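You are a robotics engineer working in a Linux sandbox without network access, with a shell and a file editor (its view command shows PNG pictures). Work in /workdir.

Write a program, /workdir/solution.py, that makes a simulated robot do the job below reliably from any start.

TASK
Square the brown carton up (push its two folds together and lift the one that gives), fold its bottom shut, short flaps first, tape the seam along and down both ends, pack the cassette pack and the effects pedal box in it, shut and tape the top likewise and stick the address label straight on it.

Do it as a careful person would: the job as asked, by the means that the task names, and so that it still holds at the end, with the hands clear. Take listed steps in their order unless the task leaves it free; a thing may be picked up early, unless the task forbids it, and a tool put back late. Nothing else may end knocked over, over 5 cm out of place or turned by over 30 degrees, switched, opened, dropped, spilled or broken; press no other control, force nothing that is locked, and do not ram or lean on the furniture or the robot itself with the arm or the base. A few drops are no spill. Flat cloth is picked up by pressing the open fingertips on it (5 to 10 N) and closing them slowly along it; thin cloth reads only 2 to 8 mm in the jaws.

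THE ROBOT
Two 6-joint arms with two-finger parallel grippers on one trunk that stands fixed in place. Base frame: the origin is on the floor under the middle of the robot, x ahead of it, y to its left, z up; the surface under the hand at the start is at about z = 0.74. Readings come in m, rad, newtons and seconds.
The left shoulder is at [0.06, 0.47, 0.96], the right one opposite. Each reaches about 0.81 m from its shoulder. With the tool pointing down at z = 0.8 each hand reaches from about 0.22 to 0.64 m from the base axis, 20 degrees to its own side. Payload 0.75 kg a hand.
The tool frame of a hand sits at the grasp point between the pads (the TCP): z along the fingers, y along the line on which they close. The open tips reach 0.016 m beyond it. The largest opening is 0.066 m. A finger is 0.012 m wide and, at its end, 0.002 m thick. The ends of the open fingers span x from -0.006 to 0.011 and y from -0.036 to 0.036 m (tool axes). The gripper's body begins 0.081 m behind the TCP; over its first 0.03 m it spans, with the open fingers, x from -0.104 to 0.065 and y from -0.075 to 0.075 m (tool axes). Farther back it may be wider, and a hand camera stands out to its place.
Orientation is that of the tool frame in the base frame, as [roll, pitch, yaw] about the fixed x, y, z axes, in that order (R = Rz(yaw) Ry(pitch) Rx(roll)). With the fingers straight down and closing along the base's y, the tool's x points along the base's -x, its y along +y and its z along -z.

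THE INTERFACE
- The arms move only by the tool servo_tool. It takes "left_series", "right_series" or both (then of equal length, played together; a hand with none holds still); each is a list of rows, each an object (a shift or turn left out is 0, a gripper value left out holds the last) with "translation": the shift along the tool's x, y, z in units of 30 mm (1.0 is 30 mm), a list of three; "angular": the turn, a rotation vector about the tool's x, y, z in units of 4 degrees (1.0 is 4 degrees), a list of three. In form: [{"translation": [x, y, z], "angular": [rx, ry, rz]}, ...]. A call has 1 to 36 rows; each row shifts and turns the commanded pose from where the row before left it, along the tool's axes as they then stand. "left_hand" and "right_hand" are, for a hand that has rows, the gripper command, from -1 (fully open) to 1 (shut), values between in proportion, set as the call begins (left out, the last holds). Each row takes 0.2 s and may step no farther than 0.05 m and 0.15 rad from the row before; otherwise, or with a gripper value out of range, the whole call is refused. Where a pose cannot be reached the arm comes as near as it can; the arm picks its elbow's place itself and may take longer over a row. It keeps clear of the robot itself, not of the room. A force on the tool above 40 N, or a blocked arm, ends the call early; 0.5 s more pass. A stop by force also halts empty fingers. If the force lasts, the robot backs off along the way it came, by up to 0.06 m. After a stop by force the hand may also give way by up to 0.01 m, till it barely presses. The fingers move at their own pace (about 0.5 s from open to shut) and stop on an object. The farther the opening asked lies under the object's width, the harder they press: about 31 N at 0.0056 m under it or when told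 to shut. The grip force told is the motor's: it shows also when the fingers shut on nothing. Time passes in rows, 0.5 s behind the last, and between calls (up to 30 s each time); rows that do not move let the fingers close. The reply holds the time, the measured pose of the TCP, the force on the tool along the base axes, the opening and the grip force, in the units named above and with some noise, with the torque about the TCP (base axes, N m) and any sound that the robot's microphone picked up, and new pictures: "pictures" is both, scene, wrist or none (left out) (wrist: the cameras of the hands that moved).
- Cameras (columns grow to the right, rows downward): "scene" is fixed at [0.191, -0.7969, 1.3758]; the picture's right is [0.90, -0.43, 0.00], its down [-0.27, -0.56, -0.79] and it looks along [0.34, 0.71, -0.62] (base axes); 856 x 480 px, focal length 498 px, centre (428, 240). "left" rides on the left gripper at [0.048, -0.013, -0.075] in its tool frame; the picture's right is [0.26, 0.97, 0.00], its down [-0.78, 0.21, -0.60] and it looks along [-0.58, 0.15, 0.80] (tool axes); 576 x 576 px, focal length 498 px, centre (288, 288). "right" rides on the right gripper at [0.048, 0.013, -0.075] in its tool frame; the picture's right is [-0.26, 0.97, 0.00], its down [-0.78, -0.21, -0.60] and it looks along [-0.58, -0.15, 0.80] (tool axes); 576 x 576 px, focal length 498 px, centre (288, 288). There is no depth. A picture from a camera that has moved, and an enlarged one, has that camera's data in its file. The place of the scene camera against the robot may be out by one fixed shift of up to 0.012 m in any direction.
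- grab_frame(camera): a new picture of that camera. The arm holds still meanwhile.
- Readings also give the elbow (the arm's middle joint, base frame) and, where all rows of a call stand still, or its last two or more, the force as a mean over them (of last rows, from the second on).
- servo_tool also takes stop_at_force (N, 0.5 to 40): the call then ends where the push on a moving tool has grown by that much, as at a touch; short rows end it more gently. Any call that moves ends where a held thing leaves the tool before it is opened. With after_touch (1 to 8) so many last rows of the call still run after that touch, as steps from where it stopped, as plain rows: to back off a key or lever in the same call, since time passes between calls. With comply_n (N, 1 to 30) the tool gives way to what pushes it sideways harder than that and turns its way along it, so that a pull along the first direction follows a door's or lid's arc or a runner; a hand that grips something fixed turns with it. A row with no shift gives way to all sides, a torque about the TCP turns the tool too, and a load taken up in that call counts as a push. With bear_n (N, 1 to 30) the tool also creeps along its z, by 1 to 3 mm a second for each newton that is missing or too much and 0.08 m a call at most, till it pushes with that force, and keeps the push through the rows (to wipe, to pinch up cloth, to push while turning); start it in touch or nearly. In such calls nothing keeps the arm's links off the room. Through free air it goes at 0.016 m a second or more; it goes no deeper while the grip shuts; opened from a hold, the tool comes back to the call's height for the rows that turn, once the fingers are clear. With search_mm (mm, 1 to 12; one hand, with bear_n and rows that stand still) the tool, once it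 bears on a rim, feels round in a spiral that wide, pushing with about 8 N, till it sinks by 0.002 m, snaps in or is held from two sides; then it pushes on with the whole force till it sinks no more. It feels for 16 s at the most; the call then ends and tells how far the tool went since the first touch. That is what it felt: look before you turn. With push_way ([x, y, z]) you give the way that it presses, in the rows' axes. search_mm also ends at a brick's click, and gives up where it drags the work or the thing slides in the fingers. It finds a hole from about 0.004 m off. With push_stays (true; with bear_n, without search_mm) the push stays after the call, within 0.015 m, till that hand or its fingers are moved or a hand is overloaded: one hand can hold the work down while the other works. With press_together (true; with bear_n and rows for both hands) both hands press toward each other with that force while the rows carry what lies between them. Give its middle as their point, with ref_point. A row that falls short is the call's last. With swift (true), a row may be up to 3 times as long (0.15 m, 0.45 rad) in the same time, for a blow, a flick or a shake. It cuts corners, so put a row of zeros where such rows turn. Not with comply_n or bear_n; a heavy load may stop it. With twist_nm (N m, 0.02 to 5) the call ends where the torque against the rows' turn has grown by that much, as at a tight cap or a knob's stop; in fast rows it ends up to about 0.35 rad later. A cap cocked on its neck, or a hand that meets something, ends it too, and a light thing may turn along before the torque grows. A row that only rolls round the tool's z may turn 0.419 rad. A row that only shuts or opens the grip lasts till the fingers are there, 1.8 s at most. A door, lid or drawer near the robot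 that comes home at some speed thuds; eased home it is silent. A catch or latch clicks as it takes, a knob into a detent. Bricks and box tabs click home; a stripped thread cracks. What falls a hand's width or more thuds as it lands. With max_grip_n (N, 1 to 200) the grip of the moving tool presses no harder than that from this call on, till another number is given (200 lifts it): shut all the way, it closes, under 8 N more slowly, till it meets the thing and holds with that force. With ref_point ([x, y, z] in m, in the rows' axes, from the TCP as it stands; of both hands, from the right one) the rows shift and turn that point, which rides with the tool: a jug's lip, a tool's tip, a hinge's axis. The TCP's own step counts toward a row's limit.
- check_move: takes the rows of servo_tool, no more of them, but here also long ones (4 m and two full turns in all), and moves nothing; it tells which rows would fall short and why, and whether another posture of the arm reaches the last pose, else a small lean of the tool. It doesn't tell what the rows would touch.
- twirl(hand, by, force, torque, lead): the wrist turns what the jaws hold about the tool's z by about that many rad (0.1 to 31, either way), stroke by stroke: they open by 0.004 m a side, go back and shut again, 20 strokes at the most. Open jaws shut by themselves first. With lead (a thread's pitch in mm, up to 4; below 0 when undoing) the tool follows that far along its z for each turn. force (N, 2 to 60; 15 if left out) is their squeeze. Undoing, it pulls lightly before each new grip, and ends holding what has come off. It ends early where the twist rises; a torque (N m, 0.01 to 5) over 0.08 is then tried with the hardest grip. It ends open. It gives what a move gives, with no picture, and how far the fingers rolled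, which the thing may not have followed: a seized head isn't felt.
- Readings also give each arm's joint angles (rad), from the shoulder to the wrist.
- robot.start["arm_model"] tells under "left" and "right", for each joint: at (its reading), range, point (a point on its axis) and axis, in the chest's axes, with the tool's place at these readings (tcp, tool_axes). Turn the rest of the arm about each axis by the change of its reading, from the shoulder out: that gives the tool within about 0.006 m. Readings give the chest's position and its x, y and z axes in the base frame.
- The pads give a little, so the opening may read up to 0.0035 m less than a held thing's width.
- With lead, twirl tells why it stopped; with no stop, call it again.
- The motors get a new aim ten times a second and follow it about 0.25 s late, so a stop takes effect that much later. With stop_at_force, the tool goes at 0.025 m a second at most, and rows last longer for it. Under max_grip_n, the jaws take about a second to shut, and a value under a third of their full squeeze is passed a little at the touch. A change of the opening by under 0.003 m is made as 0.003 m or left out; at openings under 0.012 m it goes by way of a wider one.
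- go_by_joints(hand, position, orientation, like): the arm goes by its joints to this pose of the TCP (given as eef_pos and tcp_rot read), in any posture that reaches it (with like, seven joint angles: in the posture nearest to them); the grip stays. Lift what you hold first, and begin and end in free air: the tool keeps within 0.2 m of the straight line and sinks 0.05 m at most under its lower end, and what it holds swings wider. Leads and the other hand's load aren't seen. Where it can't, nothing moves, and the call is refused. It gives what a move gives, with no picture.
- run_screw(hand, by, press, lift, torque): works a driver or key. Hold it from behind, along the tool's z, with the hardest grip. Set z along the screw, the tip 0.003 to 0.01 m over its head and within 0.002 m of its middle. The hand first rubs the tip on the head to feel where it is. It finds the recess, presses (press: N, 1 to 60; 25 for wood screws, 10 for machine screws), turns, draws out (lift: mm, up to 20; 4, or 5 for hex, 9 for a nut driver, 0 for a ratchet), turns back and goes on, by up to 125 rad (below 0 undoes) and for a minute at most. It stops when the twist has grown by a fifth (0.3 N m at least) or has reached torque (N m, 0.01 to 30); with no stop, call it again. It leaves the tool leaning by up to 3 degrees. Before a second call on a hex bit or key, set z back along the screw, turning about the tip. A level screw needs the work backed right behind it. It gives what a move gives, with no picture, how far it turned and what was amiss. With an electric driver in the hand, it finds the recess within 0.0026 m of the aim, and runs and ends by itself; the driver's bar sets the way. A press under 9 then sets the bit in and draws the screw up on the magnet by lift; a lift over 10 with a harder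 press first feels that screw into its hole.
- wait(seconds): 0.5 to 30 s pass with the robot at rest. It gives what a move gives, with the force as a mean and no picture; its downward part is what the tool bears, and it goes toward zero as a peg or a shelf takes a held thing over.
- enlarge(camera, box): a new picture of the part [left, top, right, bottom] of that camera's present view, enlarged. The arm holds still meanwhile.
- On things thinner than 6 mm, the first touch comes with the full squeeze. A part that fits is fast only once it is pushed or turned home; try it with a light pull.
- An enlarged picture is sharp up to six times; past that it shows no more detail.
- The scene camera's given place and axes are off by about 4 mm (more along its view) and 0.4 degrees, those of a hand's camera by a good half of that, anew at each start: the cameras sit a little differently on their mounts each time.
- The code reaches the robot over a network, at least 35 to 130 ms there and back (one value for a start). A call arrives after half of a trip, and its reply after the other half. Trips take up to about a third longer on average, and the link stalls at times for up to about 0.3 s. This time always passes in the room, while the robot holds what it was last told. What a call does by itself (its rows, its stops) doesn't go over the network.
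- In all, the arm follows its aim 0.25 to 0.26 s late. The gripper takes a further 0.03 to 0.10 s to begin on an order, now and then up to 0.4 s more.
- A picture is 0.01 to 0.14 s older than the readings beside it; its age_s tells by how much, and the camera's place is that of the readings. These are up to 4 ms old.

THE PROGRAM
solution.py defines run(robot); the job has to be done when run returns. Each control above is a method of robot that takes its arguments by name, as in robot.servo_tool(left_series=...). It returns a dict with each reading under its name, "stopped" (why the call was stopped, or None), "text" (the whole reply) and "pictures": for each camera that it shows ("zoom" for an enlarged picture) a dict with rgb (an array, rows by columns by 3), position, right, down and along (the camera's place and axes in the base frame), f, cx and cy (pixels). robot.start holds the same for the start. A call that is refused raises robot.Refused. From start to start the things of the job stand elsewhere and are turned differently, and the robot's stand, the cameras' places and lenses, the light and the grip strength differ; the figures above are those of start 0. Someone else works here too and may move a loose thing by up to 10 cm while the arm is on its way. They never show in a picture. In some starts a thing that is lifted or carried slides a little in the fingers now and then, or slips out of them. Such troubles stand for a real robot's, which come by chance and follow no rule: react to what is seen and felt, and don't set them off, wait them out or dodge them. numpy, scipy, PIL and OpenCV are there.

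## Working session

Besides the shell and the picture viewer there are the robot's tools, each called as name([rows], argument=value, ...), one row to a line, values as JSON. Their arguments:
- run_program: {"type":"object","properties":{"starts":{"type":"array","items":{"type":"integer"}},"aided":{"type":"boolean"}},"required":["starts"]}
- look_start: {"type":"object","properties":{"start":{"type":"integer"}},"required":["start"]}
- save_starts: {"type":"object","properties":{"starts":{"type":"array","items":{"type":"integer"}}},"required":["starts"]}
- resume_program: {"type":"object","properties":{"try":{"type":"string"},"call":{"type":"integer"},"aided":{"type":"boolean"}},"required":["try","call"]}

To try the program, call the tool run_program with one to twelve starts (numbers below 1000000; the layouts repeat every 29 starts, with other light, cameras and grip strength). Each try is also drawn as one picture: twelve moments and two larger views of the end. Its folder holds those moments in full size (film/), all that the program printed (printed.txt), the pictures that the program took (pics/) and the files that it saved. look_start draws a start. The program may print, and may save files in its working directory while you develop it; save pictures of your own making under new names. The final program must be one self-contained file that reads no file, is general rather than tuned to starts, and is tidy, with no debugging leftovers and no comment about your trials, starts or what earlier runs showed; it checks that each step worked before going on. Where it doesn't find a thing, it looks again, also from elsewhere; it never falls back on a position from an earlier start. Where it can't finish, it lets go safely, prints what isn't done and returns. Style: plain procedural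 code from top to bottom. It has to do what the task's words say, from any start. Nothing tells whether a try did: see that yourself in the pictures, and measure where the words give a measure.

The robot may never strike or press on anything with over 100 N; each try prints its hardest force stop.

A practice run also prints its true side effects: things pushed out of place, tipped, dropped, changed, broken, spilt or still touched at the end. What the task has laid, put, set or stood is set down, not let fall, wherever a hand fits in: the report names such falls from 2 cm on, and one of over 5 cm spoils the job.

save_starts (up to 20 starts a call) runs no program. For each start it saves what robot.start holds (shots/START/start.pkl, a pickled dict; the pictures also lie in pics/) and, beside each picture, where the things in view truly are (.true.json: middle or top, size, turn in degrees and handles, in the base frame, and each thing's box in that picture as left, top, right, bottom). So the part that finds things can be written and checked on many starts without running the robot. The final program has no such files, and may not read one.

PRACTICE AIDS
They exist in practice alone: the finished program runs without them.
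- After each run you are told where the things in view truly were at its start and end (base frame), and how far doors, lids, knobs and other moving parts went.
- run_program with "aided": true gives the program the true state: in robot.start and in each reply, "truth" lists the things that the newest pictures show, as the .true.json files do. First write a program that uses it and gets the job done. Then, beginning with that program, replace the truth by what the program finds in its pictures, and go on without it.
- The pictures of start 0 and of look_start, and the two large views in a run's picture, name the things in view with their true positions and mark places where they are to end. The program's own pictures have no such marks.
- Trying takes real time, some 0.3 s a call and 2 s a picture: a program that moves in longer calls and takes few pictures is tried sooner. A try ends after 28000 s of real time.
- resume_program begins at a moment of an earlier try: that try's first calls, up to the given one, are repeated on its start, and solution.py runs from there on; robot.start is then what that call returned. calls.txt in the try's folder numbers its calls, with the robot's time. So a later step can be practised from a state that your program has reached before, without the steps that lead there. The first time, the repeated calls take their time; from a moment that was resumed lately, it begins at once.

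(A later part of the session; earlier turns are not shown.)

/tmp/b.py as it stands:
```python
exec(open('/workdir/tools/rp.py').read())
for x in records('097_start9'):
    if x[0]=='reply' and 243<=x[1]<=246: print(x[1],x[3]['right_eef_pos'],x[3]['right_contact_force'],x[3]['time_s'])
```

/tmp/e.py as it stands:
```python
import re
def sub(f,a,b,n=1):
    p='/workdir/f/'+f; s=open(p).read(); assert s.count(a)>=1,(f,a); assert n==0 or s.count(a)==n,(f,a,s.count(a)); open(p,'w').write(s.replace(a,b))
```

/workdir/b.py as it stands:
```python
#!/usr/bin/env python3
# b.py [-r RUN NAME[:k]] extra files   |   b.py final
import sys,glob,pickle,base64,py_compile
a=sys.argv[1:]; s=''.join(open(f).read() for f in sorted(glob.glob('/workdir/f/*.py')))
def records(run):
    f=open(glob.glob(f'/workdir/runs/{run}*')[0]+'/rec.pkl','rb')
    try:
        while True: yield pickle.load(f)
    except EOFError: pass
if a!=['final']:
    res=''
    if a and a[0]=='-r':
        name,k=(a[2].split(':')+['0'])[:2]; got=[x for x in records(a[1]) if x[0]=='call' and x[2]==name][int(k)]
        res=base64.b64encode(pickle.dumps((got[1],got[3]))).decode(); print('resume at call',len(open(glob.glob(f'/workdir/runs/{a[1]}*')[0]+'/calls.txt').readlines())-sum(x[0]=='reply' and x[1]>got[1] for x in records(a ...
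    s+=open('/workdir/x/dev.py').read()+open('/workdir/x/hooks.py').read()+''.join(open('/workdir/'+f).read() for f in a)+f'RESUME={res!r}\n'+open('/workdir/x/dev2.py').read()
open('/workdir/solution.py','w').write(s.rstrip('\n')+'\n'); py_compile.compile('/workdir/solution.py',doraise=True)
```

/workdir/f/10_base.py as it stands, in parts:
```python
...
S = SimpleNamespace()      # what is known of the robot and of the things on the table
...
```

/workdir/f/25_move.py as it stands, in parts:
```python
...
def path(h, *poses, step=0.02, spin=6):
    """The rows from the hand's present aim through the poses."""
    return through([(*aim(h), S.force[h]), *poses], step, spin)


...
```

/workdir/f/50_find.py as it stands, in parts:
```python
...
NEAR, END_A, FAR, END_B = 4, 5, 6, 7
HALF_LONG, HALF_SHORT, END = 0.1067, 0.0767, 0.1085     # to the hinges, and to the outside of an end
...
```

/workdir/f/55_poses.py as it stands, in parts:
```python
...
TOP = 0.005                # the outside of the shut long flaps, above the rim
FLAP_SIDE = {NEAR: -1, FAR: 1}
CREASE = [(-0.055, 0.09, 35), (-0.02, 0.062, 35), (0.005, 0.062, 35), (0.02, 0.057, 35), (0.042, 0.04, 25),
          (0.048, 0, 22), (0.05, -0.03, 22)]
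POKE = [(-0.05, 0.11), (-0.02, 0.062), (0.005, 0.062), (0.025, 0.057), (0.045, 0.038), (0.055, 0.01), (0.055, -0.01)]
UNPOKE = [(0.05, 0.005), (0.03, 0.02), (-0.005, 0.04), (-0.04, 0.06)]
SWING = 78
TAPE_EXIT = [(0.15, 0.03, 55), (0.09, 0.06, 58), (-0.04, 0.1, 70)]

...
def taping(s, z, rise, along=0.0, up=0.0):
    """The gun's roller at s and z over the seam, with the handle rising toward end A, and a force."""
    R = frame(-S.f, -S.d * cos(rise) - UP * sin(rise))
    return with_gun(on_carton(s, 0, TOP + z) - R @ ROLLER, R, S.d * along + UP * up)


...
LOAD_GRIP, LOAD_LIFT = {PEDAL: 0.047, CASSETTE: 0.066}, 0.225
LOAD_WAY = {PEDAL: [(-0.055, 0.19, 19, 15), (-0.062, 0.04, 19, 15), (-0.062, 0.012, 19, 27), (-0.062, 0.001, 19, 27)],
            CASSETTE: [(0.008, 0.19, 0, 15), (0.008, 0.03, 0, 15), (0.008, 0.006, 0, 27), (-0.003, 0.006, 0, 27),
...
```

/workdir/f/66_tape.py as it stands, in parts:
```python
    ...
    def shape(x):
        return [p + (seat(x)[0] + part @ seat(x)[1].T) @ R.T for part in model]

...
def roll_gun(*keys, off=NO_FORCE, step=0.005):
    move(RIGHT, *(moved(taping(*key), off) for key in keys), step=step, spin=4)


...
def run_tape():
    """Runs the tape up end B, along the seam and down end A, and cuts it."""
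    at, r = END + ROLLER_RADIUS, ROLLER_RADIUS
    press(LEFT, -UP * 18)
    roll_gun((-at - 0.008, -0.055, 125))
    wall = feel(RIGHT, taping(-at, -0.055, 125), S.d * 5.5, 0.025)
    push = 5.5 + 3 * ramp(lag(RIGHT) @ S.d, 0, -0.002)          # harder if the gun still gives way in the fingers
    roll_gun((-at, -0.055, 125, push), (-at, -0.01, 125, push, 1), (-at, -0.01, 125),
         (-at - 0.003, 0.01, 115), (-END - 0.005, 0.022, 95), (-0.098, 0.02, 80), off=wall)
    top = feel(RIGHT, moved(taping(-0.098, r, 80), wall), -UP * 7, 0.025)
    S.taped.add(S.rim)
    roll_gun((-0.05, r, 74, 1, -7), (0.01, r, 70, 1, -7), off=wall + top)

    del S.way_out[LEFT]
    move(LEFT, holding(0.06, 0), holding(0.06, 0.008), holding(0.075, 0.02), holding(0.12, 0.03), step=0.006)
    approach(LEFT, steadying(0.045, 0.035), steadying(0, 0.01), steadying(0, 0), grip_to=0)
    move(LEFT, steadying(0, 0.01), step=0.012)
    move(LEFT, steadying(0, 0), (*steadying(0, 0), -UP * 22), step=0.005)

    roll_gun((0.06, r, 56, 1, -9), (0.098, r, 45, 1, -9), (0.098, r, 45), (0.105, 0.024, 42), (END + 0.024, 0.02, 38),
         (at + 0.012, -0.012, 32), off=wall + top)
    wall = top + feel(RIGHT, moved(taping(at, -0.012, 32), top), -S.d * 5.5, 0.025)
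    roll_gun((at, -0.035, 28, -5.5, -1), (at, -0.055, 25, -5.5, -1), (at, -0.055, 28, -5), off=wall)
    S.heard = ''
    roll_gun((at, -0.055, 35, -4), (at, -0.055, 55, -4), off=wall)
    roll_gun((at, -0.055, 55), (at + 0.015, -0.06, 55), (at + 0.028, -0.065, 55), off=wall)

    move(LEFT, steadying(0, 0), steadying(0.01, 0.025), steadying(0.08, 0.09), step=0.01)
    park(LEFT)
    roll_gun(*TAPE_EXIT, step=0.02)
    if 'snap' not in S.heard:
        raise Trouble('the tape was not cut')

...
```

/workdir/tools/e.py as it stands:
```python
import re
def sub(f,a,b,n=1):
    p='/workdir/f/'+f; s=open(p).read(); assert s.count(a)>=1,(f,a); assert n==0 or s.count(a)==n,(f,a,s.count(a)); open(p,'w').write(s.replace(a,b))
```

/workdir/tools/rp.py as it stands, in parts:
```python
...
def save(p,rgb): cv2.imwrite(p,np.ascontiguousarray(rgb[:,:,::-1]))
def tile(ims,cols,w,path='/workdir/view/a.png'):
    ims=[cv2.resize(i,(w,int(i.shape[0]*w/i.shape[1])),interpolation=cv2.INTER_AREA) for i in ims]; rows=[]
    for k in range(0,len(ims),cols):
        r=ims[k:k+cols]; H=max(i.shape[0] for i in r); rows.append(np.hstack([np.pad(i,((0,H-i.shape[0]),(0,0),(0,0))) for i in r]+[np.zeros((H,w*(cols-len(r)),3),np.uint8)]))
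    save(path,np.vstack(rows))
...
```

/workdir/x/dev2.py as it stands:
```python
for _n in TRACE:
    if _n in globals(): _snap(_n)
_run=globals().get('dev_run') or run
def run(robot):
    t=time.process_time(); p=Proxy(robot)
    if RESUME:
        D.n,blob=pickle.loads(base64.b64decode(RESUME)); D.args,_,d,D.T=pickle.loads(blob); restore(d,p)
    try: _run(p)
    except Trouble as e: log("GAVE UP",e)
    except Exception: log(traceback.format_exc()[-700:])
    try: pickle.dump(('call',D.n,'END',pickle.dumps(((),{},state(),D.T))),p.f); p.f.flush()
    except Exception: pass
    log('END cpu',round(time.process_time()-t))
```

```bash
cd /workdir; cat > /tmp/fix.py <<'E'
exec(open('/workdir/tools/e.py').read())
sub('66_tape.py','''         (-at - 0.003, 0.01, 115)''','''             (-at - 0.003, 0.01, 115)''')
sub('66_tape.py','''    roll_gun((0.06, r, 56, 1, -9), (0.098, r, 45, 1, -9), (0.098, r, 45), (0.105, 0.024, 42), (END + 0.024, 0.02, 38),
         (at + 0.012, -0.012, 32), off=wall + top)''','''    roll_gun((0.06, r, 56, 1, -9), (0.098, r, 45, 1, -9), (0.098, r, 45), (0.105, 0.024, 42),
             (END + 0.024, 0.02, 38), (at + 0.012, -0.012, 32), off=wall + top)''')
sub('66_tape.py','''    del S.way_out[LEFT]
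''','''    # The left hand makes way for the roller, and holds the carton still from beside the tape.
    del S.way_out[LEFT]
''')
sub('66_tape.py','''    S.heard = ''
    roll_gun((at, -0.055, 35''','''
    # Tipping the gun about its roller brings the blade onto the tape.
    S.heard = ''
    roll_gun((at, -0.055, 35''')
sub('55_poses.py','''FLAP_SIDE = {NEAR: -1, FAR: 1}
CREASE''','''FLAP_SIDE = {NEAR: -1, FAR: 1}
SWING = 78                 # how far the left hand folds a long flap

# Ways of the hands, as rows of arguments for creasing, poking and taping.
CREASE''')
sub('55_poses.py','''SWING = 78
TAPE''','''TAPE''')
sub('55_poses.py','''LOAD_WAY = {''','''LOAD_WAY = {''')
E
python3 /tmp/fix.py; for r in 121 122 123 124 125; do echo == $r; grep -E "TROUBLE|!!.*(force|reach|block|crack|thud|left the)|GAVE|END|tape \[|label \[|Error" runs/${r}_start40/log.txt | cut -c1-220 | head -14; done
```

```text
== 121
[408]  TROUBLE the right hand did not meet what it felt for ['feel:445']
[408] GAVE UP the right hand did not meet what it felt for
[408] END cpu 1
== 122
[463]        tape [1. 1. 1.]
[466] END cpu 6
== 123
[241]   !! servo_tool stopped in row 2 (left hand): the held thing left the tool; the comman
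[244]   !! servo_tool stopped in row 2 (left hand): the held thing left the tool; the comman
[246]   !! servo_tool stopped in row 1 (left hand): the held thing left the tool; the comman
[248]   !! servo_tool stopped in row 2 (left hand): the held thing left the tool; the comman
[380]    TROUBLE the tape was not cut ['run_tape:2372']
[422]     TROUBLE the long flaps do not lie flat ['hold_shut:2287']
[442]     TROUBLE the long flaps do not lie flat ['hold_shut:2287']
[460]     TROUBLE the long flaps do not lie flat ['hold_shut:2287']
[480]     TROUBLE the long flaps do not lie flat ['hold_shut:2287']
[480] GAVE 
[486] END cpu 128
== 124
[416]        tape [1. 1. 1.]
[416] END cpu 6
== 125
[365]  TROUBLE injected ['run_tape:2375', 'bad:2716']
[397]        tape [0.58 0.   1.  ]
[491]        tape [1. 0. 1.]
[491]  TROUBLE the tape does not lie along the seam and down both ends ['tape_seam:2418']
[508]        tape [1. 0. 1.]
[607]        tape [1. 1. 1.]
[607] END cpu 23
```

```bash
cd /workdir; sed -i 's/\bgrip=/grip_to=/g' tools/dry.py; cat tools/dry.py | head -60; cat tools/sweep.sh; ./b.py final; awk 'length>120' solution.py
```

```text
# kinematic dry run: dry.py [-m SEED] layouts
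exec(open('/workdir/tools/top.py').read())
import traceback
REC={}; OUT=[]; CUR={'skip':()}; LOG=[]
def caller():
    fr=[x for x in traceback.extract_stack() if x.name not in ('move','grip','press','shift','g','play','caller','record','hop','travel','approach','roll','settle','reach_for','<lambda>','swing','park','dab')]
    return fr[-1].name if fr[-1].name not in ('pick','haul','set_down','draw_out','view_from') else fr[-2].name+'/'+fr[-1].name
def record(h,Q):
    c,r=arm_balls(h,Q,S.width[h]); who=caller()
    def put(kind,v):
        if v<REC.get(kind,(9,))[0]: REC[kind]=(v,who+':'+h[0])
    put('trunk',min((box_distance(c,b)-r).min() for b in TRUNK))
    own=[x.name for x in traceback.extract_stack()]
    for name,boxes in S.things.items():
        if name==CARTON and not ({'carry','take_gun','put_gun_back','take_label'}&set(own) or ('pack' in own and len(S.carried[h])==0 and 'pick' in own)): continue
        if name==CUR.get(h) or (name==LABEL and 'take_label' in own): continue
        put(name[:3],min((box_distance(c,b)-r).min() for b in boxes))
    o,ro=arm_balls(OTHER[h],S.q[OTHER[h]][None],S.width[OTHER[h]])
    put('arm',(norm(c[:,:,None]-o[0])-r[:,None]-ro).min()); put('slack',slack(h,Q)/10); put('far',0.606-norm(links(h,Q)[3]-SHOULDER[h]).max())
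    if len(Q)>1: put('jump',(0.7-np.abs(np.diff(Q,axis=0)).max())/10)
def play(paths,grips=None,tries=6,**options):
    pl={h:follow(h,S.goal[h],p) for h,p in paths.items()}
    if any(p is None for p in pl.values()): raise Trouble('a pose cannot be reached')
    for h,w in (grips or {}).items(): S.width[h]=w
    for h in paths: record(h,np.vstack([S.q[h],pl[h]])); S.q[h]=S.goal[h]=pl[h][-1]; S.force[h]=(*paths[h][-1],NO_FORCE)[2]
    S.heard+='snap'
def hop(h,q,splits=4): record(h,np.linspace(S.q[h],q,40)); S.q[h]=S.goal[h]=q; S.force[h]=NO_FORCE
def pause(s): pass
def close_on(h,what,width,tol): S.width[h]=width
def look_again(name,*h):
    if name in TRUE: note(name,TRUE.pop(name))
def look_at_carton(*h,expect=None):
    p=S.pose[CARTON].copy()
    for k,a in (expect or {}).items(): p[k]=np.ravel(a)[0]
    note_carton(p); return S.pose[CARTON]
def opening_angle(e): note_carton(vec(*S.pose[CARTON][:3],e)); return e
def picture(c): return None
def close_up(*a): return None
def resembles(*a): return None
def see_gun():
    o,a=drooping_gun(); Q=turn(vec(0,1,0),13+PSI[0]); origin,axes=S.gun=Q@o,Q@a; take_up(RIGHT, np.vstack([balls_in(box, 0.02) for box in gun_boxes(origin, axes)]), WEIGHT[GUN], origin)
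def tape_shares(): return [1,1,1]
def is_packed(n): return True
def is_on_feeder(): return False
def label_on_carton(): return 0,0,0
def lag(h): return np.zeros(3)
_pick,_sd,_rf=pick,set_down,reach_for
def pick(h,name,*a,**k): CUR[h]=name; return _pick(h,name,*a,**k)
def set_down(h,*a): n=S.held[h][0]; r=_sd(h,*a); CUR[h]=None; LOG.append(f'{n[:3]}{h[0]}'); return r
def print(*a):
    e=sys.exc_info()[1]; OUT.append(' '.join(map(str,a))[:90].replace('Trying again, since ','')+(str([x.name+':'+str(x.lineno) for x in traceback.extract_tb(e.__traceback__) if x.name not in ('attempt','run','move','play')][-3:]) if e else ''))
def setup(n,seed=0):
    start_state(n); l=LAYOUTS[n]; S.near_edge,S.left_edge=l['edges']; S.gap=0.02; S.over_fold=120; S.rng=np.random.default_rng(seed); S.robot=Replay([],0)
    rng=np.random.default_rng(seed*100+n)
    for k in TN: note(k,lpose(n,k)+(rng.normal(0,1,3)*vec(0.002,0.002,1) if seed else 0))
    PSI[0]=rng.uniform(-15,4) if seed else 0
    if seed>=10:
        name=[CARTON,PEDAL,CASSETTE,GUN][rng.integers(4)]; p0=S.pose[name]
        for _ in range(200):
            p=p0+heading(rng.uniform(0,360))*rng.uniform(0.04,0.1); B=np.vstack([balls_in(b,0.01) for b in boxes_of(name,p)])
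#!/bin/bash
# sweep.sh SEED [layouts]
s=$1; shift; L=${@:-$(seq 0 28)}; export OMP_NUM_THREADS=1 OPENBLAS_NUM_THREADS=1
echo $L | tr ' ' '\n' | xargs -P2 -n1 python3 /workdir/tools/dry.py -m $s 2>&1 | sort -n
```

```bash
cd /workdir; time timeout 550 tools/sweep.sh 1 13 16 19 0 | cut -c1-330
```

```text
0 [  0.45  -0.15 130.  ] 34s casl effl casl | arm=-6@run_tape:l | 
13 [  0.45  -0.15 130.  ] 31s casr effl | arm=-6@run_tape:l | 
16 [  0.445  -0.165 130.   ] 20s effl casl | arm=-6@run_tape:l | 
19 [  0.45  -0.15 130.  ] 23s effr casl | arm=-6@run_tape:l | 
real	1m7.109s
user	1m49.470s
sys	0m0.520s
```

```bash
cd /workdir; mkdir -p bak/10; cp f/* bak/10/; ./b.py final; cp solution.py bak/10/solution_final.py; tail -5 solution.py
```

```text
            step()
        except Exception as trouble:
            print(f'Stopped, since {trouble}. Not done: {", ".join(name for name, _ in steps[k:])}.')
            return give_up()
    print('The carton is packed, taped and labelled.')
```

run_program(starts=[100,101,102,103,104,105])

```text
start 100: the program ran to its end; ended at 359 s after 229 calls; force stops 0; side effects: post tapes broken; picture: runs/128_start100/film.png
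truly, at the start (base frame, m): brown carton middle [0.345, -0.143, 0.742], turned -95.0 degrees; cassette pack middle [0.518, 0.017, 0.775], turned -8.0 degrees; brown carton inside top [0.301, -0.14, 0.818], turned -95.0 degrees; effects pedal box middle [0.327, 0.18, 0.764], turned -27.0 degrees; address label middle [0.47, 0.14, 0.815], turned -90.0 degrees; brown carton left wall middle [0.348, -0.113, 0.748], turned to 2.0 degrees (shut 90.0, open 0.0); brown carton left top flap middle [0.432, -0.12, 0.748], turned to 0.0 degrees (shut 90.0, open 0.0); brown carton front top flap middle [0.434, -0.151, 0.742], turned to 0.0 degrees (shut 90.0, open 0.0); brown carton back wall middle [0.333, -0.293, 0.751], turned to 178.0 degrees (shut 90.0, open 0.0); label feeder middle [0.496, 0.14, 0.777], turned -90.0 degrees; brown carton back top flap middle [0.421, -0.3, 0.751], turned to 0.0 degrees (shut 90.0, open 0.0); brown carton left bottom flap middle [0.263, -0.106, 0.748], turned to 0.0 degrees (shut 90.0, open 0.0); brown carton front bottom flap middle [0.257, -0.136, 0.742], turned to 0.0 degrees (shut 90.0, open 0.0); brown carton back bottom flap middle [0.244, -0.286, 0.751], turned to 0.0 degrees (shut 90.0, open 0.0); carton leaflet middle [0.734, -0.23, 0.873], turned -90.0 degrees
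truly, at the end (base frame, m): brown carton middle [0.345, -0.143, 0.742], turned -95.0 degrees; cassette pack middle [0.557, -0.207, 0.793], turned -158.0 degrees; brown carton inside top [0.301, -0.14, 0.818], turned -95.0 degrees; effects pedal box middle [0.327, 0.18, 0.764], turned -27.0 degrees; address label middle [0.47, 0.14, 0.815], turned -90.0 degrees; red tape gun middle [0.379, -0.586, 0.769], turned 10.0 degrees; label feeder middle [0.496, 0.14, 0.777], turned -90.0 degrees
truly, parts that move: brown carton left wall turns from 90 (shut) to 0 (open) degrees: 2 at the start, 2 to 2 on the way, 2 at the end; brown carton left top flap turns from 90 (shut) to 0 (open) degrees: 0 at the start, 0 to 0 on the way, 0 at the end; brown carton front top flap turns from 90 (shut) to 0 (open) degrees: 0 at the start, 0 to 0 on the way, 0 at the end; brown carton back wall turns from 90 (shut) to 0 (open) degrees: 178 at the start, 178 to 178 on the way, 178 at the end; brown carton back top flap turns from 90 (shut) to 0 (open) degrees: 0 at the start, 0 to 0 on the way, 0 at the end; brown carton left bottom flap turns from 90 (shut) to 0 (open) degrees: 0 at the start, 0 to 0 on the way, 0 at the end; brown carton front bottom flap turns from 90 (shut) to 0 (open) degrees: 0 at the start, 0 to 0 on the way, 0 at the end; brown carton back bottom flap turns from 90 (shut) to 0 (open) degrees: 0 at the start, 0 to 0 on the way, 0 at the end
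Trying again, since something slipped out of the left hand.
Trying again, since the cassette pack is not where it was.
Trying again, since the cassette pack is not where it was.
Trying again, since the cassette pack is not where it was.
Trying again, since a finger came down on the cassette pack.
Stopped, since a finger came down on the cassette pack. Not done: squaring the carton up, shutting and taping the bottom, packing the goods, shutting and taping the top, sticking the label on.

start 101: the program ran to its end; ended at 710 s after 461 calls; force stops 0; side effects: none; picture: runs/128_start101/film.png
truly, at the start (base frame, m): brown carton middle [0.477, -0.092, 0.742], turned -75.0 degrees; cassette pack middle [0.501, 0.118, 0.775], turned 12.0 degrees; brown carton inside top [0.434, -0.104, 0.818], turned -75.0 degrees; effects pedal box middle [0.395, 0.27, 0.764], turned -113.0 degrees; address label middle [0.573, 0.306, 0.815], turned -98.0 degrees; brown carton left bottom flap middle [0.387, -0.085, 0.748], turned to 0.0 degrees (shut 90.0, open 0.0); brown carton front bottom flap middle [0.392, -0.115, 0.742], turned to 0.0 degrees (shut 90.0, open 0.0); brown carton left wall middle [0.469, -0.063, 0.748], turned to 2.0 degrees (shut 90.0, open 0.0); brown carton back bottom flap middle [0.431, -0.26, 0.751], turned to 0.0 degrees (shut 90.0, open 0.0); brown carton right bottom flap middle [0.443, -0.288, 0.744], turned to -0.0 degrees (shut 90.0, open 0.0); brown carton back wall middle [0.517, -0.236, 0.751], turned to 178.0 degrees (shut 90.0, open 0.0); brown carton left top flap middle [0.551, -0.041, 0.748], turned to 0.0 degrees (shut 90.0, open 0.0); brown carton right wall middle [0.525, -0.266, 0.744], turned to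 2.0 degrees (shut 90.0, open 0.0); brown carton front top flap middle [0.563, -0.069, 0.742], turned to 0.0 degrees (shut 90.0, open 0.0); label feeder middle [0.599, 0.302, 0.777], turned -98.0 degrees; brown carton back top flap middle [0.602, -0.213, 0.751], turned to 0.0 degrees (shut 90.0, open 0.0)
truly, at the end (base frame, m): brown carton middle [0.519, -0.159, 0.866], turned 130.0 degrees; cassette pack middle [0.519, 0.169, 0.775], turned -15.0 degrees; brown carton inside top [0.46, -0.208, 0.911], turned 130.0 degrees; effects pedal box middle [0.395, 0.27, 0.764], turned -113.0 degrees; address label middle [0.573, 0.306, 0.815], turned -98.0 degrees; label feeder middle [0.599, 0.302, 0.777], turned -98.0 degrees
truly, parts that move: brown carton left bottom flap turns from 90 (shut) to 0 (open) degrees: 0 at the start, -0.1 to 0.4 on the way, -0.1 at the end; brown carton front bottom flap turns from 90 (shut) to 0 (open) degrees: 0 at the start, -1.5 to 0 on the way, -0.4 at the end; brown carton left wall turns from 90 (shut) to 0 (open) degrees: 2 at the start, 2 to 128.8 on the way, 69.1 at the end; brown carton back bottom flap turns from 90 (shut) to 0 (open) degrees: 0 at the start, -1.5 to 0 on the way, -1.3 at the end; brown carton right bottom flap turns from 90 (shut) to 0 (open) degrees: -0 at the start, -0 to 4.3 on the way, 4.2 at the end; brown carton back wall turns from 90 (shut) to 0 (open) degrees: 178 at the start, 51.2 to 178 on the way, 110.9 at the end; brown carton left top flap turns from 90 (shut) to 0 (open) degrees: 0 at the start, 0 to 0 on the way, 0 at the end; brown carton right wall turns from 90 (shut) to 0 (open) degrees: 2 at the start, 2 to 128.8 on the way, 69.1 at the end
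Trying again, since the left hand missed the flap.
Trying again, since the left hand missed the flap.
Trying again, since the left hand missed the flap.
Trying again, since the left hand missed the flap.
Trying again, since the left hand missed the flap.
Stopped, since the left hand missed the flap. Not done: shutting and taping the bottom, packing the goods, shutting and taping the top, sticking the label on.

start 102: the program ran to its end; ended at 1301 s after 785 calls; force stops 0; side effects: none; picture: runs/128_start102/film.png
truly, at the start (base frame, m): cassette pack middle [0.422, 0.132, 0.775], turned 36.0 degrees; brown carton inside top [0.441, -0.111, 0.818], turned -107.0 degrees; effects pedal box middle [0.573, 0.079, 0.764], turned 13.0 degrees; address label middle [0.58, 0.199, 0.815], turned -76.0 degrees; brown carton back bottom flap middle [0.355, -0.242, 0.751], turned to 0.0 degrees (shut 90.0, open 0.0); brown carton back wall middle [0.439, -0.268, 0.751], turned to 178.0 degrees (shut 90.0, open 0.0); brown carton back top flap middle [0.524, -0.294, 0.751], turned to 0.0 degrees (shut 90.0, open 0.0); brown carton front bottom flap middle [0.399, -0.098, 0.742], turned to 0.0 degrees (shut 90.0, open 0.0); brown carton left bottom flap middle [0.412, -0.071, 0.748], turned to 0.0 degrees (shut 90.0, open 0.0); brown carton left wall middle [0.493, -0.096, 0.748], turned to 2.0 degrees (shut 90.0, open 0.0); brown carton front top flap middle [0.569, -0.151, 0.742], turned to 0.0 degrees (shut 90.0, open 0.0); brown carton left top flap middle [0.574, -0.121, 0.748], turned to 0.0 degrees (shut 90.0, open 0.0); label feeder middle [0.605, 0.205, 0.777], turned -76.0 degrees; red tape gun middle [0.552, -0.525, 0.769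], turned 32.0 degrees
truly, at the end (base frame, m): brown carton middle [0.393, -0.222, 0.792], turned 132.0 degrees; address label middle [0.43, -0.194, 0.845], turned -138.0 degrees; red tape gun middle [0.552, -0.526, 0.769], turned 31.0 degrees; brown carton left top flap middle [0.495, -0.221, 0.839], turned to 89.9 degrees (shut 90.0, open 0.0); brown carton front top flap middle [0.421, -0.196, 0.843], turned to 90.2 degrees (shut 90.0, open 0.0); brown carton left wall middle [0.521, -0.249, 0.792], turned to 89.3 degrees (shut 90.0, open 0.0); label feeder middle [0.605, 0.205, 0.777], turned -76.0 degrees
truly, parts that move: brown carton back bottom flap turns from 90 (shut) to 0 (open) degrees: 0 at the start, -1.3 to 90.3 on the way, 90 at the end; brown carton back wall turns from 90 (shut) to 0 (open) degrees: 178 at the start, 48 to 178 on the way, 90.7 at the end; brown carton back top flap turns from 90 (shut) to 0 (open) degrees: 0 at the start, -0.4 to 90.4 on the way, 90.2 at the end; brown carton front bottom flap turns from 90 (shut) to 0 (open) degrees: 0 at the start, -0.5 to 90.3 on the way, 90 at the end; brown carton left bottom flap turns from 90 (shut) to 0 (open) degrees: 0 at the start, 0 to 109.1 on the way, 89.7 at the end; brown carton left wall turns from 90 (shut) to 0 (open) degrees: 2 at the start, 2 to 132 on the way, 89.3 at the end; brown carton front top flap turns from 90 (shut) to 0 (open) degrees: 0 at the start, 0 to 90.3 on the way, 90.2 at the end; brown carton left top flap turns from 90 (shut) to 0 (open) degrees: 0 at the start, 0 to 108.1 on the way, 89.9 at the end
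Trying again, since something slipped out of the left hand.
The carton is packed, taped and labelled.

start 103: the program ran to its end; ended at 1048 s after 393 calls; force stops 0; side effects: none; picture: runs/128_start103/film.png
truly, at the start (base frame, m): cassette pack middle [0.603, 0.185, 0.775], turned -106.0 degrees; brown carton inside top [0.493, -0.147, 0.818], turned -121.0 degrees; effects pedal box middle [0.376, 0.123, 0.764], turned 49.0 degrees; address label middle [0.509, 0.039, 0.815], turned -99.0 degrees; label feeder middle [0.535, 0.035, 0.777], turned -99.0 degrees; brown carton left bottom flap middle [0.474, -0.101, 0.748], turned to 0.0 degrees (shut 90.0, open 0.0); brown carton back bottom flap middle [0.377, -0.253, 0.751], turned to 0.0 degrees (shut 90.0, open 0.0); brown carton front bottom flap middle [0.455, -0.124, 0.742], turned to 0.0 degrees (shut 90.0, open 0.0); brown carton back wall middle [0.453, -0.299, 0.751], turned to 178.0 degrees (shut 90.0, open 0.0); brown carton left wall middle [0.547, -0.145, 0.748], turned to 2.0 degrees (shut 90.0, open 0.0)
truly, at the end (base frame, m): brown carton middle [0.629, -0.261, 0.866], turned 80.0 degrees; cassette pack middle [0.603, 0.185, 0.775], turned -106.0 degrees; brown carton inside top [0.553, -0.247, 0.911], turned 80.0 degrees; effects pedal box middle [0.376, 0.123, 0.764], turned 49.0 degrees; address label middle [0.509, 0.039, 0.815], turned -99.0 degrees; red tape gun middle [0.546, -0.629, 0.769], turned 6.0 degrees; brown carton left bottom flap middle [0.54, -0.331, 0.95], turned to 16.5 degrees (shut 90.0, open 0.0); brown carton left wall middle [0.536, -0.341, 0.866], turned to 81.5 degrees (shut 90.0, open 0.0)
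truly, parts that move: brown carton left bottom flap turns from 90 (shut) to 0 (open) degrees: 0 at the start, -0.5 to 16.5 on the way, 16.5 at the end; brown carton back bottom flap turns from 90 (shut) to 0 (open) degrees: 0 at the start, -7.9 to 0 on the way, -1.4 at the end; brown carton front bottom flap turns from 90 (shut) to 0 (open) degrees: 0 at the start, -13.9 to 0.1 on the way, -1.5 at the end; brown carton back wall turns from 90 (shut) to 0 (open) degrees: 178 at the start, 50.9 to 178 on the way, 98.5 at the end; brown carton left wall turns from 90 (shut) to 0 (open) degrees: 2 at the start, 2 to 129.1 on the way, 81.5 at the end; brown carton back top flap turns from 90 (shut) to 0 (open) degrees: 0 at the start, -0.8 to 3.7 on the way, -0.7 at the end; brown carton front top flap turns from 90 (shut) to 0 (open) degrees: 0 at the start, -5.8 to 1.1 on the way, 1.1 at the end; brown carton left top flap turns from 90 (shut) to 0 (open) degrees: 0 at the start, 0 to 0 on the way, -0 at the end
Trying again, since a short flap does not stay down.
Trying again, since the right hand missed the carton.
Trying again, since the carton was not found.
Trying again, since the carton was not found.
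Trying again, since the carton was not found.
Stopped, since the carton is not where it was. Not done: shutting and taping the bottom, packing the goods, shutting and taping the top, sticking the label on.

start 104: the program ran to its end; ended at 1353 s after 829 calls; force stops 0; side effects: none; picture: runs/128_start104/film.png
truly, at the start (base frame, m): brown carton middle [0.488, -0.139, 0.742], turned -76.0 degrees; cassette pack middle [0.453, 0.076, 0.775], turned 74.0 degrees; brown carton inside top [0.445, -0.15, 0.818], turned -76.0 degrees; effects pedal box middle [0.35, 0.118, 0.764], turned 87.0 degrees; address label middle [0.456, 0.247, 0.815], turned -87.0 degrees; brown carton left bottom flap middle [0.398, -0.13, 0.748], turned to 0.0 degrees (shut 90.0, open 0.0); brown carton front bottom flap middle [0.402, -0.161, 0.742], turned to 0.0 degrees (shut 90.0, open 0.0); brown carton left wall middle [0.481, -0.11, 0.748], turned to 2.0 degrees (shut 90.0, open 0.0); brown carton back bottom flap middle [0.439, -0.306, 0.751], turned to 0.0 degrees (shut 90.0, open 0.0); brown carton back wall middle [0.525, -0.284, 0.751], turned to 178.0 degrees (shut 90.0, open 0.0); brown carton left top flap middle [0.563, -0.089, 0.748], turned to 0.0 degrees (shut 90.0, open 0.0); brown carton front top flap middle [0.574, -0.117, 0.742], turned to 0.0 degrees (shut 90.0, open 0.0); label feeder middle [0.482, 0.248, 0.777], turned -87.0 degrees; brown carton back top flap middle [0.611, -0.262, 0.751], turned to 0.0 degrees (shut 90.0, open 0.0)
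truly, at the end (base frame, m): brown carton middle [0.39, -0.22, 0.792], turned 132.0 degrees; address label middle [0.422, -0.184, 0.845], turned -138.0 degrees; label feeder middle [0.482, 0.248, 0.777], turned -87.0 degrees; red tape gun middle [0.533, -0.512, 0.769], turned 23.0 degrees
truly, parts that move: brown carton left bottom flap turns from 90 (shut) to 0 (open) degrees: 0 at the start, 0 to 108.1 on the way, 89.7 at the end; brown carton front bottom flap turns from 90 (shut) to 0 (open) degrees: 0 at the start, -1 to 90.3 on the way, 90 at the end; brown carton left wall turns from 90 (shut) to 0 (open) degrees: 2 at the start, 2 to 135 on the way, 89.3 at the end; brown carton back bottom flap turns from 90 (shut) to 0 (open) degrees: 0 at the start, 0 to 90.4 on the way, 90 at the end; brown carton back wall turns from 90 (shut) to 0 (open) degrees: 178 at the start, 45 to 178 on the way, 90.7 at the end; brown carton left top flap turns from 90 (shut) to 0 (open) degrees: 0 at the start, 0 to 106.8 on the way, 89.9 at the end; brown carton front top flap turns from 90 (shut) to 0 (open) degrees: 0 at the start, 0 to 90.3 on the way, 90.3 at the end; brown carton back top flap turns from 90 (shut) to 0 (open) degrees: 0 at the start, -1.3 to 90.4 on the way, 90.2 at the end
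The carton is packed, taped and labelled.

start 105: the program ran to its end; ended at 1343 s after 819 calls; force stops 0; side effects: none; picture: runs/128_start105/film.png
truly, at the start (base frame, m): brown carton middle [0.398, -0.156, 0.742], turned -87.0 degrees; cassette pack middle [0.405, 0.07, 0.775], turned -31.0 degrees; brown carton inside top [0.354, -0.159, 0.818], turned -87.0 degrees; effects pedal box middle [0.547, 0.268, 0.764], turned 49.0 degrees; address label middle [0.642, 0.114, 0.815], turned -76.0 degrees; brown carton left bottom flap middle [0.312, -0.131, 0.748], turned to 0.0 degrees (shut 90.0, open 0.0); brown carton front bottom flap middle [0.309, -0.161, 0.742], turned to 0.0 degrees (shut 90.0, open 0.0); brown carton left wall middle [0.396, -0.126, 0.748], turned to 2.0 degrees (shut 90.0, open 0.0); brown carton back bottom flap middle [0.318, -0.311, 0.751], turned to 0.0 degrees (shut 90.0, open 0.0); brown carton back wall middle [0.407, -0.306, 0.751], turned to 178.0 degrees (shut 90.0, open 0.0); brown carton left top flap middle [0.481, -0.121, 0.748], turned to 0.0 degrees (shut 90.0, open 0.0); brown carton front top flap middle [0.487, -0.151, 0.742], turned to 0.0 degrees (shut 90.0, open 0.0); brown carton back top flap middle [0.496, -0.3, 0.751], turned to 0.0 degrees (shut 90.0, open 0.0); label feeder middle [0.668, 0.12, 0.777], turned -76.0 degrees
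truly, at the end (base frame, m): brown carton middle [0.395, -0.226, 0.792], turned 132.0 degrees; address label middle [0.424, -0.2, 0.845], turned -139.0 degrees; red tape gun middle [0.56, -0.504, 0.769], turned 2.0 degrees; brown carton left top flap middle [0.497, -0.225, 0.839], turned to 89.9 degrees (shut 90.0, open 0.0); brown carton front top flap middle [0.423, -0.2, 0.843], turned to 90.2 degrees (shut 90.0, open 0.0); brown carton left wall middle [0.523, -0.252, 0.792], turned to 89.0 degrees (shut 90.0, open 0.0)
truly, parts that move: brown carton left bottom flap turns from 90 (shut) to 0 (open) degrees: 0 at the start, 0 to 103.5 on the way, 89.7 at the end; brown carton front bottom flap turns from 90 (shut) to 0 (open) degrees: 0 at the start, -0.1 to 90.3 on the way, 90 at the end; brown carton left wall turns from 90 (shut) to 0 (open) degrees: 2 at the start, 2 to 134.7 on the way, 89 at the end; brown carton back bottom flap turns from 90 (shut) to 0 (open) degrees: 0 at the start, -0.2 to 90.3 on the way, 90 at the end; brown carton back wall turns from 90 (shut) to 0 (open) degrees: 178 at the start, 45.3 to 178 on the way, 91 at the end; brown carton left top flap turns from 90 (shut) to 0 (open) degrees: 0 at the start, 0 to 108.5 on the way, 89.9 at the end; brown carton front top flap turns from 90 (shut) to 0 (open) degrees: 0 at the start, -1.1 to 90.3 on the way, 90.2 at the end; brown carton back top flap turns from 90 (shut) to 0 (open) degrees: 0 at the start, -1.3 to 90.4 on the way, 90.2 at the end
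The carton is packed, taped and labelled.
```

```bash
cd /workdir; ls runs/128_start100 runs/128_start100/film; ls runs/128_start100/pics | head -80 | tr '\n' ' '; sed -n 60,175p runs/128_start100/calls.txt | cut -c1-110 | head -5
```

```text
runs/128_start100:
calls.txt
film
film.png
pics
printed.txt
solution.py

runs/128_start100/film:
00_0s.png
01_16s.png
02_39s.png
03_57s.png
04_78s.png
05_104s.png
06_132s.png
07_192s.png
08_240s.png
09_276s.png
10_310s.png
11_359s.png
000_left.json 000_left.png 000_right.json 000_right.png 000_scene.json 000_scene.png 006_scene.json 006_scene.png 007_zoom.json 007_zoom.png 011_left.json 011_left.png 015_left.json 015_left.png 022_left.json 022_left.png 027_left.json 027_left.png 031_left.json 031_left.png 036_left.json 036_left.png 041_left.json 041_left.png 046_left.json 046_left.png 052_left.json 052_left.png 056_left.json 056_left.png 064_left.json 064_left.png 069_left.json 069_left.png 077_right.json 077_right.png 082_right.json 082_right.png 089_right.json 089_right.png 096_right.json 096_right.png 103_right.json 103_right.png 108_right.json 108_right.png 114_right.json 114_right.png 120_right.json 120_right.png 126_right.json 126_right.png 131_right.json 131_right.png 135_right.json 135_right.png 140_right.json 140_right.png 149_scene.json 149_scene.png 155_left.json 155_left.png 156_zoom.json 156_zoom.png 168_scene.json 168_scene.png 169_zoom.json 169_zoom.png 170_zoom.json 170_zoom.png 176_right.json 176_right.png 177_zoom.json 177_zoom.png 183_scene.json 183_scene.png 184_zoom.json 184_zoom.png 189_left.json 189_left.png 60 67.5 s go_by_joints
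61 69.1 s go_by_joints
62 70.2 s go_by_joints
63 71.4 s wait
64 71.5 s grab_frame
```

View /workdir/runs/128_start100/film.png

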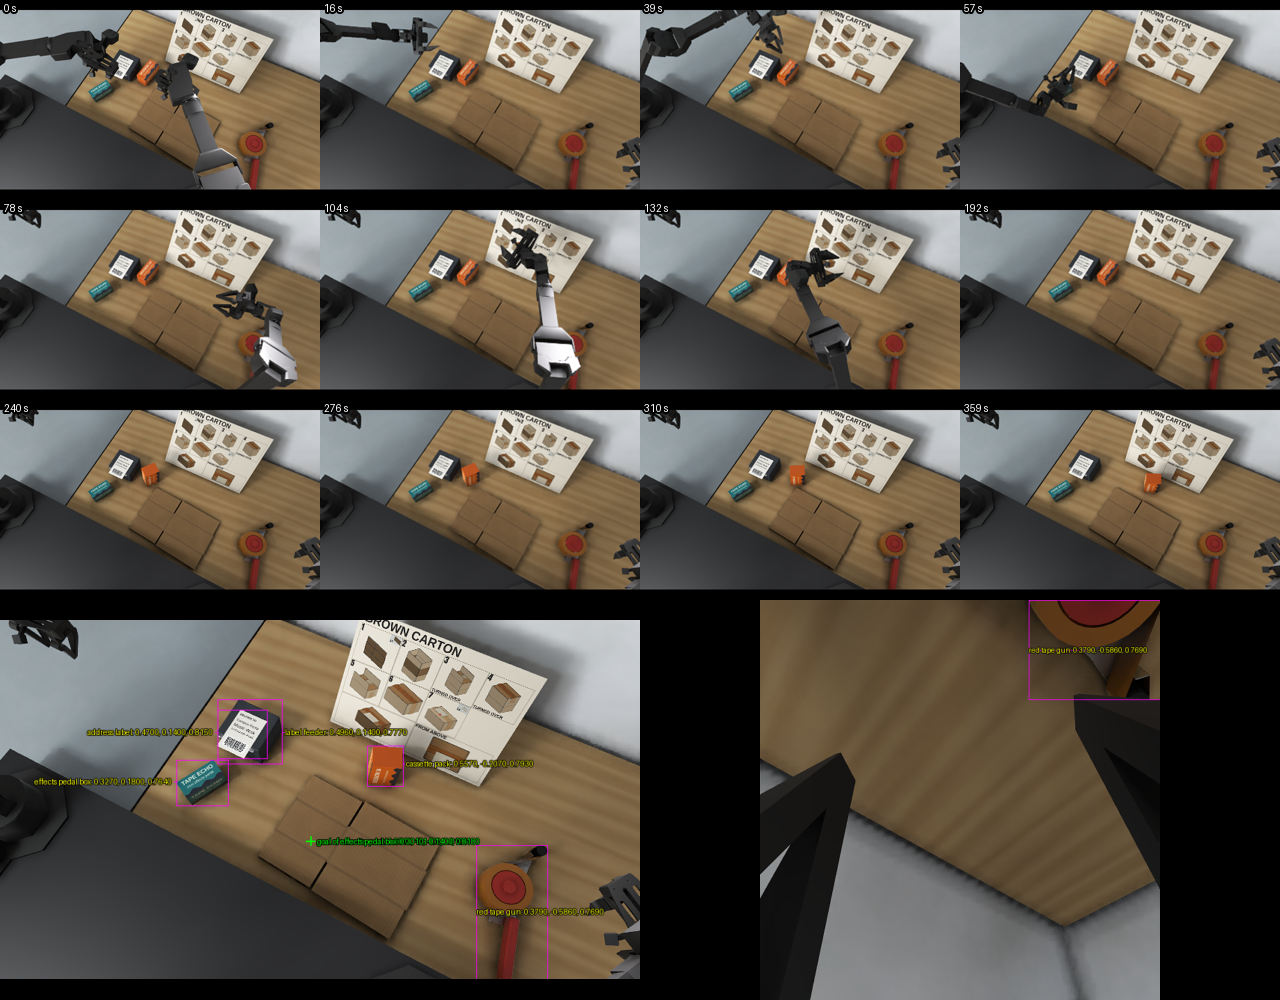

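```bash
cd /workdir; sed -n 149,229p runs/128_start100/calls.txt | cut -c1-100 | tr '\n' ';' | sed 's/servo_tool/sv/g; s/go_by_joints/gj/g; s/grab_frame/gf/g'; cat > tools/upics.py <<'E'
# upics.py RUN from to [cols] [width]: pictures of an unaided run
import sys,glob,cv2,numpy as np,os
run,a,b=sys.argv[1],int(sys.argv[2]),int(sys.argv[3]); cols=int(sys.argv[4]) if len(sys.argv)>4 else 4; w=int(sys.argv[5]) if len(sys.argv)>5 else 400
fs=[f for f in glob.glob(f'/workdir/runs/{run}*/pics/*.png') if a<=int(os.path.basename(f).split('_')[0])<=b]
fs.sort(key=lambda f:int(os.path.basename(f).split('_')[0])); ims=[]
for f in fs:
    i=cv2.imread(f); i=cv2.resize(i,(w,int(i.shape[0]*w/i.shape[1])),interpolation=cv2.INTER_AREA); cv2.putText(i,os.path.basename(f)[:-4],(4,16),0,0.55,(0,255,255),2); ims.append(i)
rows=[]
for k in range(0,len(ims),cols):
    r=ims[k:k+cols]; H=max(i.shape[0] for i in r); rows.append(np.hstack([np.pad(i,((0,H-i.shape[0]),(0,0),(0,0))) for i in r]+[np.zeros((H,w*(cols-len(r)),3),np.uint8)]))
cv2.imwrite('/workdir/view/a.png',np.vstack(rows))
E
python3 tools/upics.py 128_start100 149 230 5 330
```

```text
149 232.7 s enlarge;150 234.8 s sv;151 235.8 s sv;152 237.2 s gj;153 238.5 s gj;154 239.8 s gj;155 239.9 s gf;156 240.0 s enlarge;157 247.9 s sv;158 249.3 s gj;159 250.7 s gj;160 252.1 s gj;161 252.1 s gf;162 252.2 s enlarge;163 254.9 s sv;164 255.8 s sv;165 257.2 s gj;166 258.6 s gj;167 260.0 s gj;168 260.0 s gf;169 260.1 s enlarge;170 276.1 s sv;171 277.6 s gj;172 279.2 s gj;173 279.2 s gf;174 279.3 s enlarge;175 281.7 s sv;176 282.6 s sv;177 284.1 s gj;178 285.7 s gj;179 285.7 s gf;180 285.8 s enlarge;181 286.7 s enlarge;182 297.8 s sv;183 299.1 s gj;184 300.4 s gj;185 301.7 s gj;186 301.8 s gf;187 301.8 s enlarge;188 304.6 s sv;189 304.7 s gf;190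 307.5 s gj;191 308.8 s gj;192 310.1 s gj;193 310.1 s gf;194 312.4 s sv;195 313.7 s gj;196 315.0 s gj;197 316.3 s gj;198 317.4 s sv;199 318.3 s sv;200 319.7 s sv;201 321.0 s sv;202 322.4 s sv;203 323.6 s sv;204 325.3 s sv;205 326.3 s sv;206 327.2 s sv;207 328.5 s gj;208 329.8 s gj;209 331.1 s gj;210 331.1 s gf;211 331.3 s enlarge;212 331.9 s enlarge;213 341.8 s sv;214 343.2 s gj;215 344.6 s gj;216 344.7 s gf;217 344.8 s enlarge;218 345.8 s sv;219 346.8 s sv;220 348.2 s sv;221 349.5 s sv;222 350.9 s sv;223 352.1 s sv;224 353.8 s sv;225 354.8 s sv;226 355.7 s sv;227 357.1 s gj;228 358.6 s gj;
```

View /workdir/view/a.png

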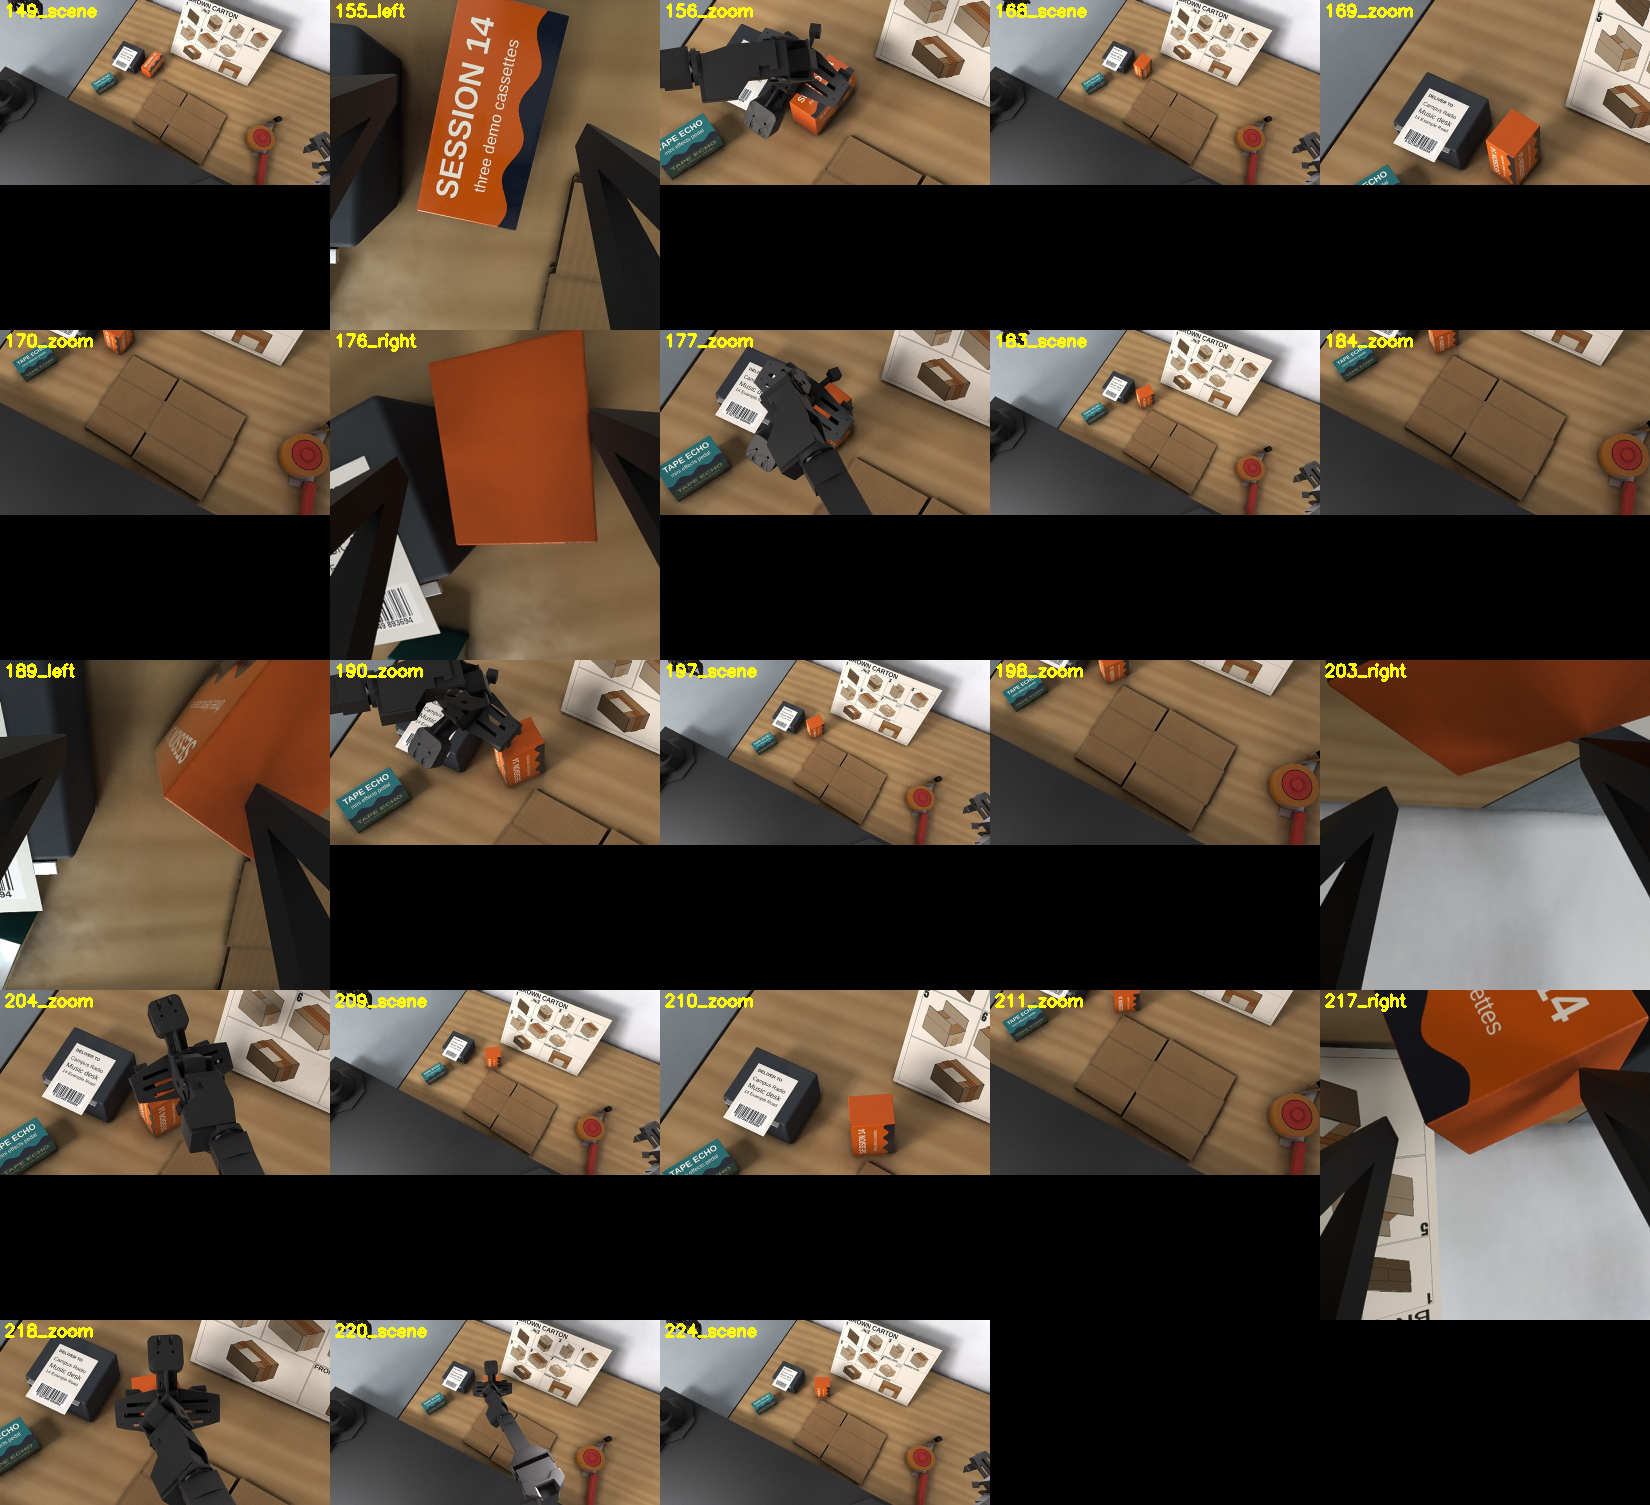

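```bash
cd /workdir; ls runs/128_start101/pics/*.png | xargs -n1 basename | sed 's/.png//' | tail -62 | tr '\n' ' '; python3 tools/upics.py 128_start101 205 300 4 420
```

```text
134_right 138_right 143_right 152_scene 157_left 158_zoom 181_left 182_zoom 190_right 191_zoom 196_right 197_zoom 206_left 207_zoom 222_right 223_zoom 235_zoom 240_zoom 245_zoom 252_zoom 260_right 261_zoom 274_right 275_zoom 278_right 279_zoom 307_left 308_zoom 312_right 313_zoom 322_right 323_zoom 327_left 328_zoom 349_scene 350_zoom 354_right 355_zoom 365_right 366_zoom 371_left 372_zoom 392_scene 393_zoom 398_left 399_zoom 416_scene 417_zoom 422_left 423_zoom 440_scene 441_zoom 446_right 447_zoom 456_right 457_zoom 462_left 463_zoom 486_scene 487_zoom 492_left 493_zoom 
```

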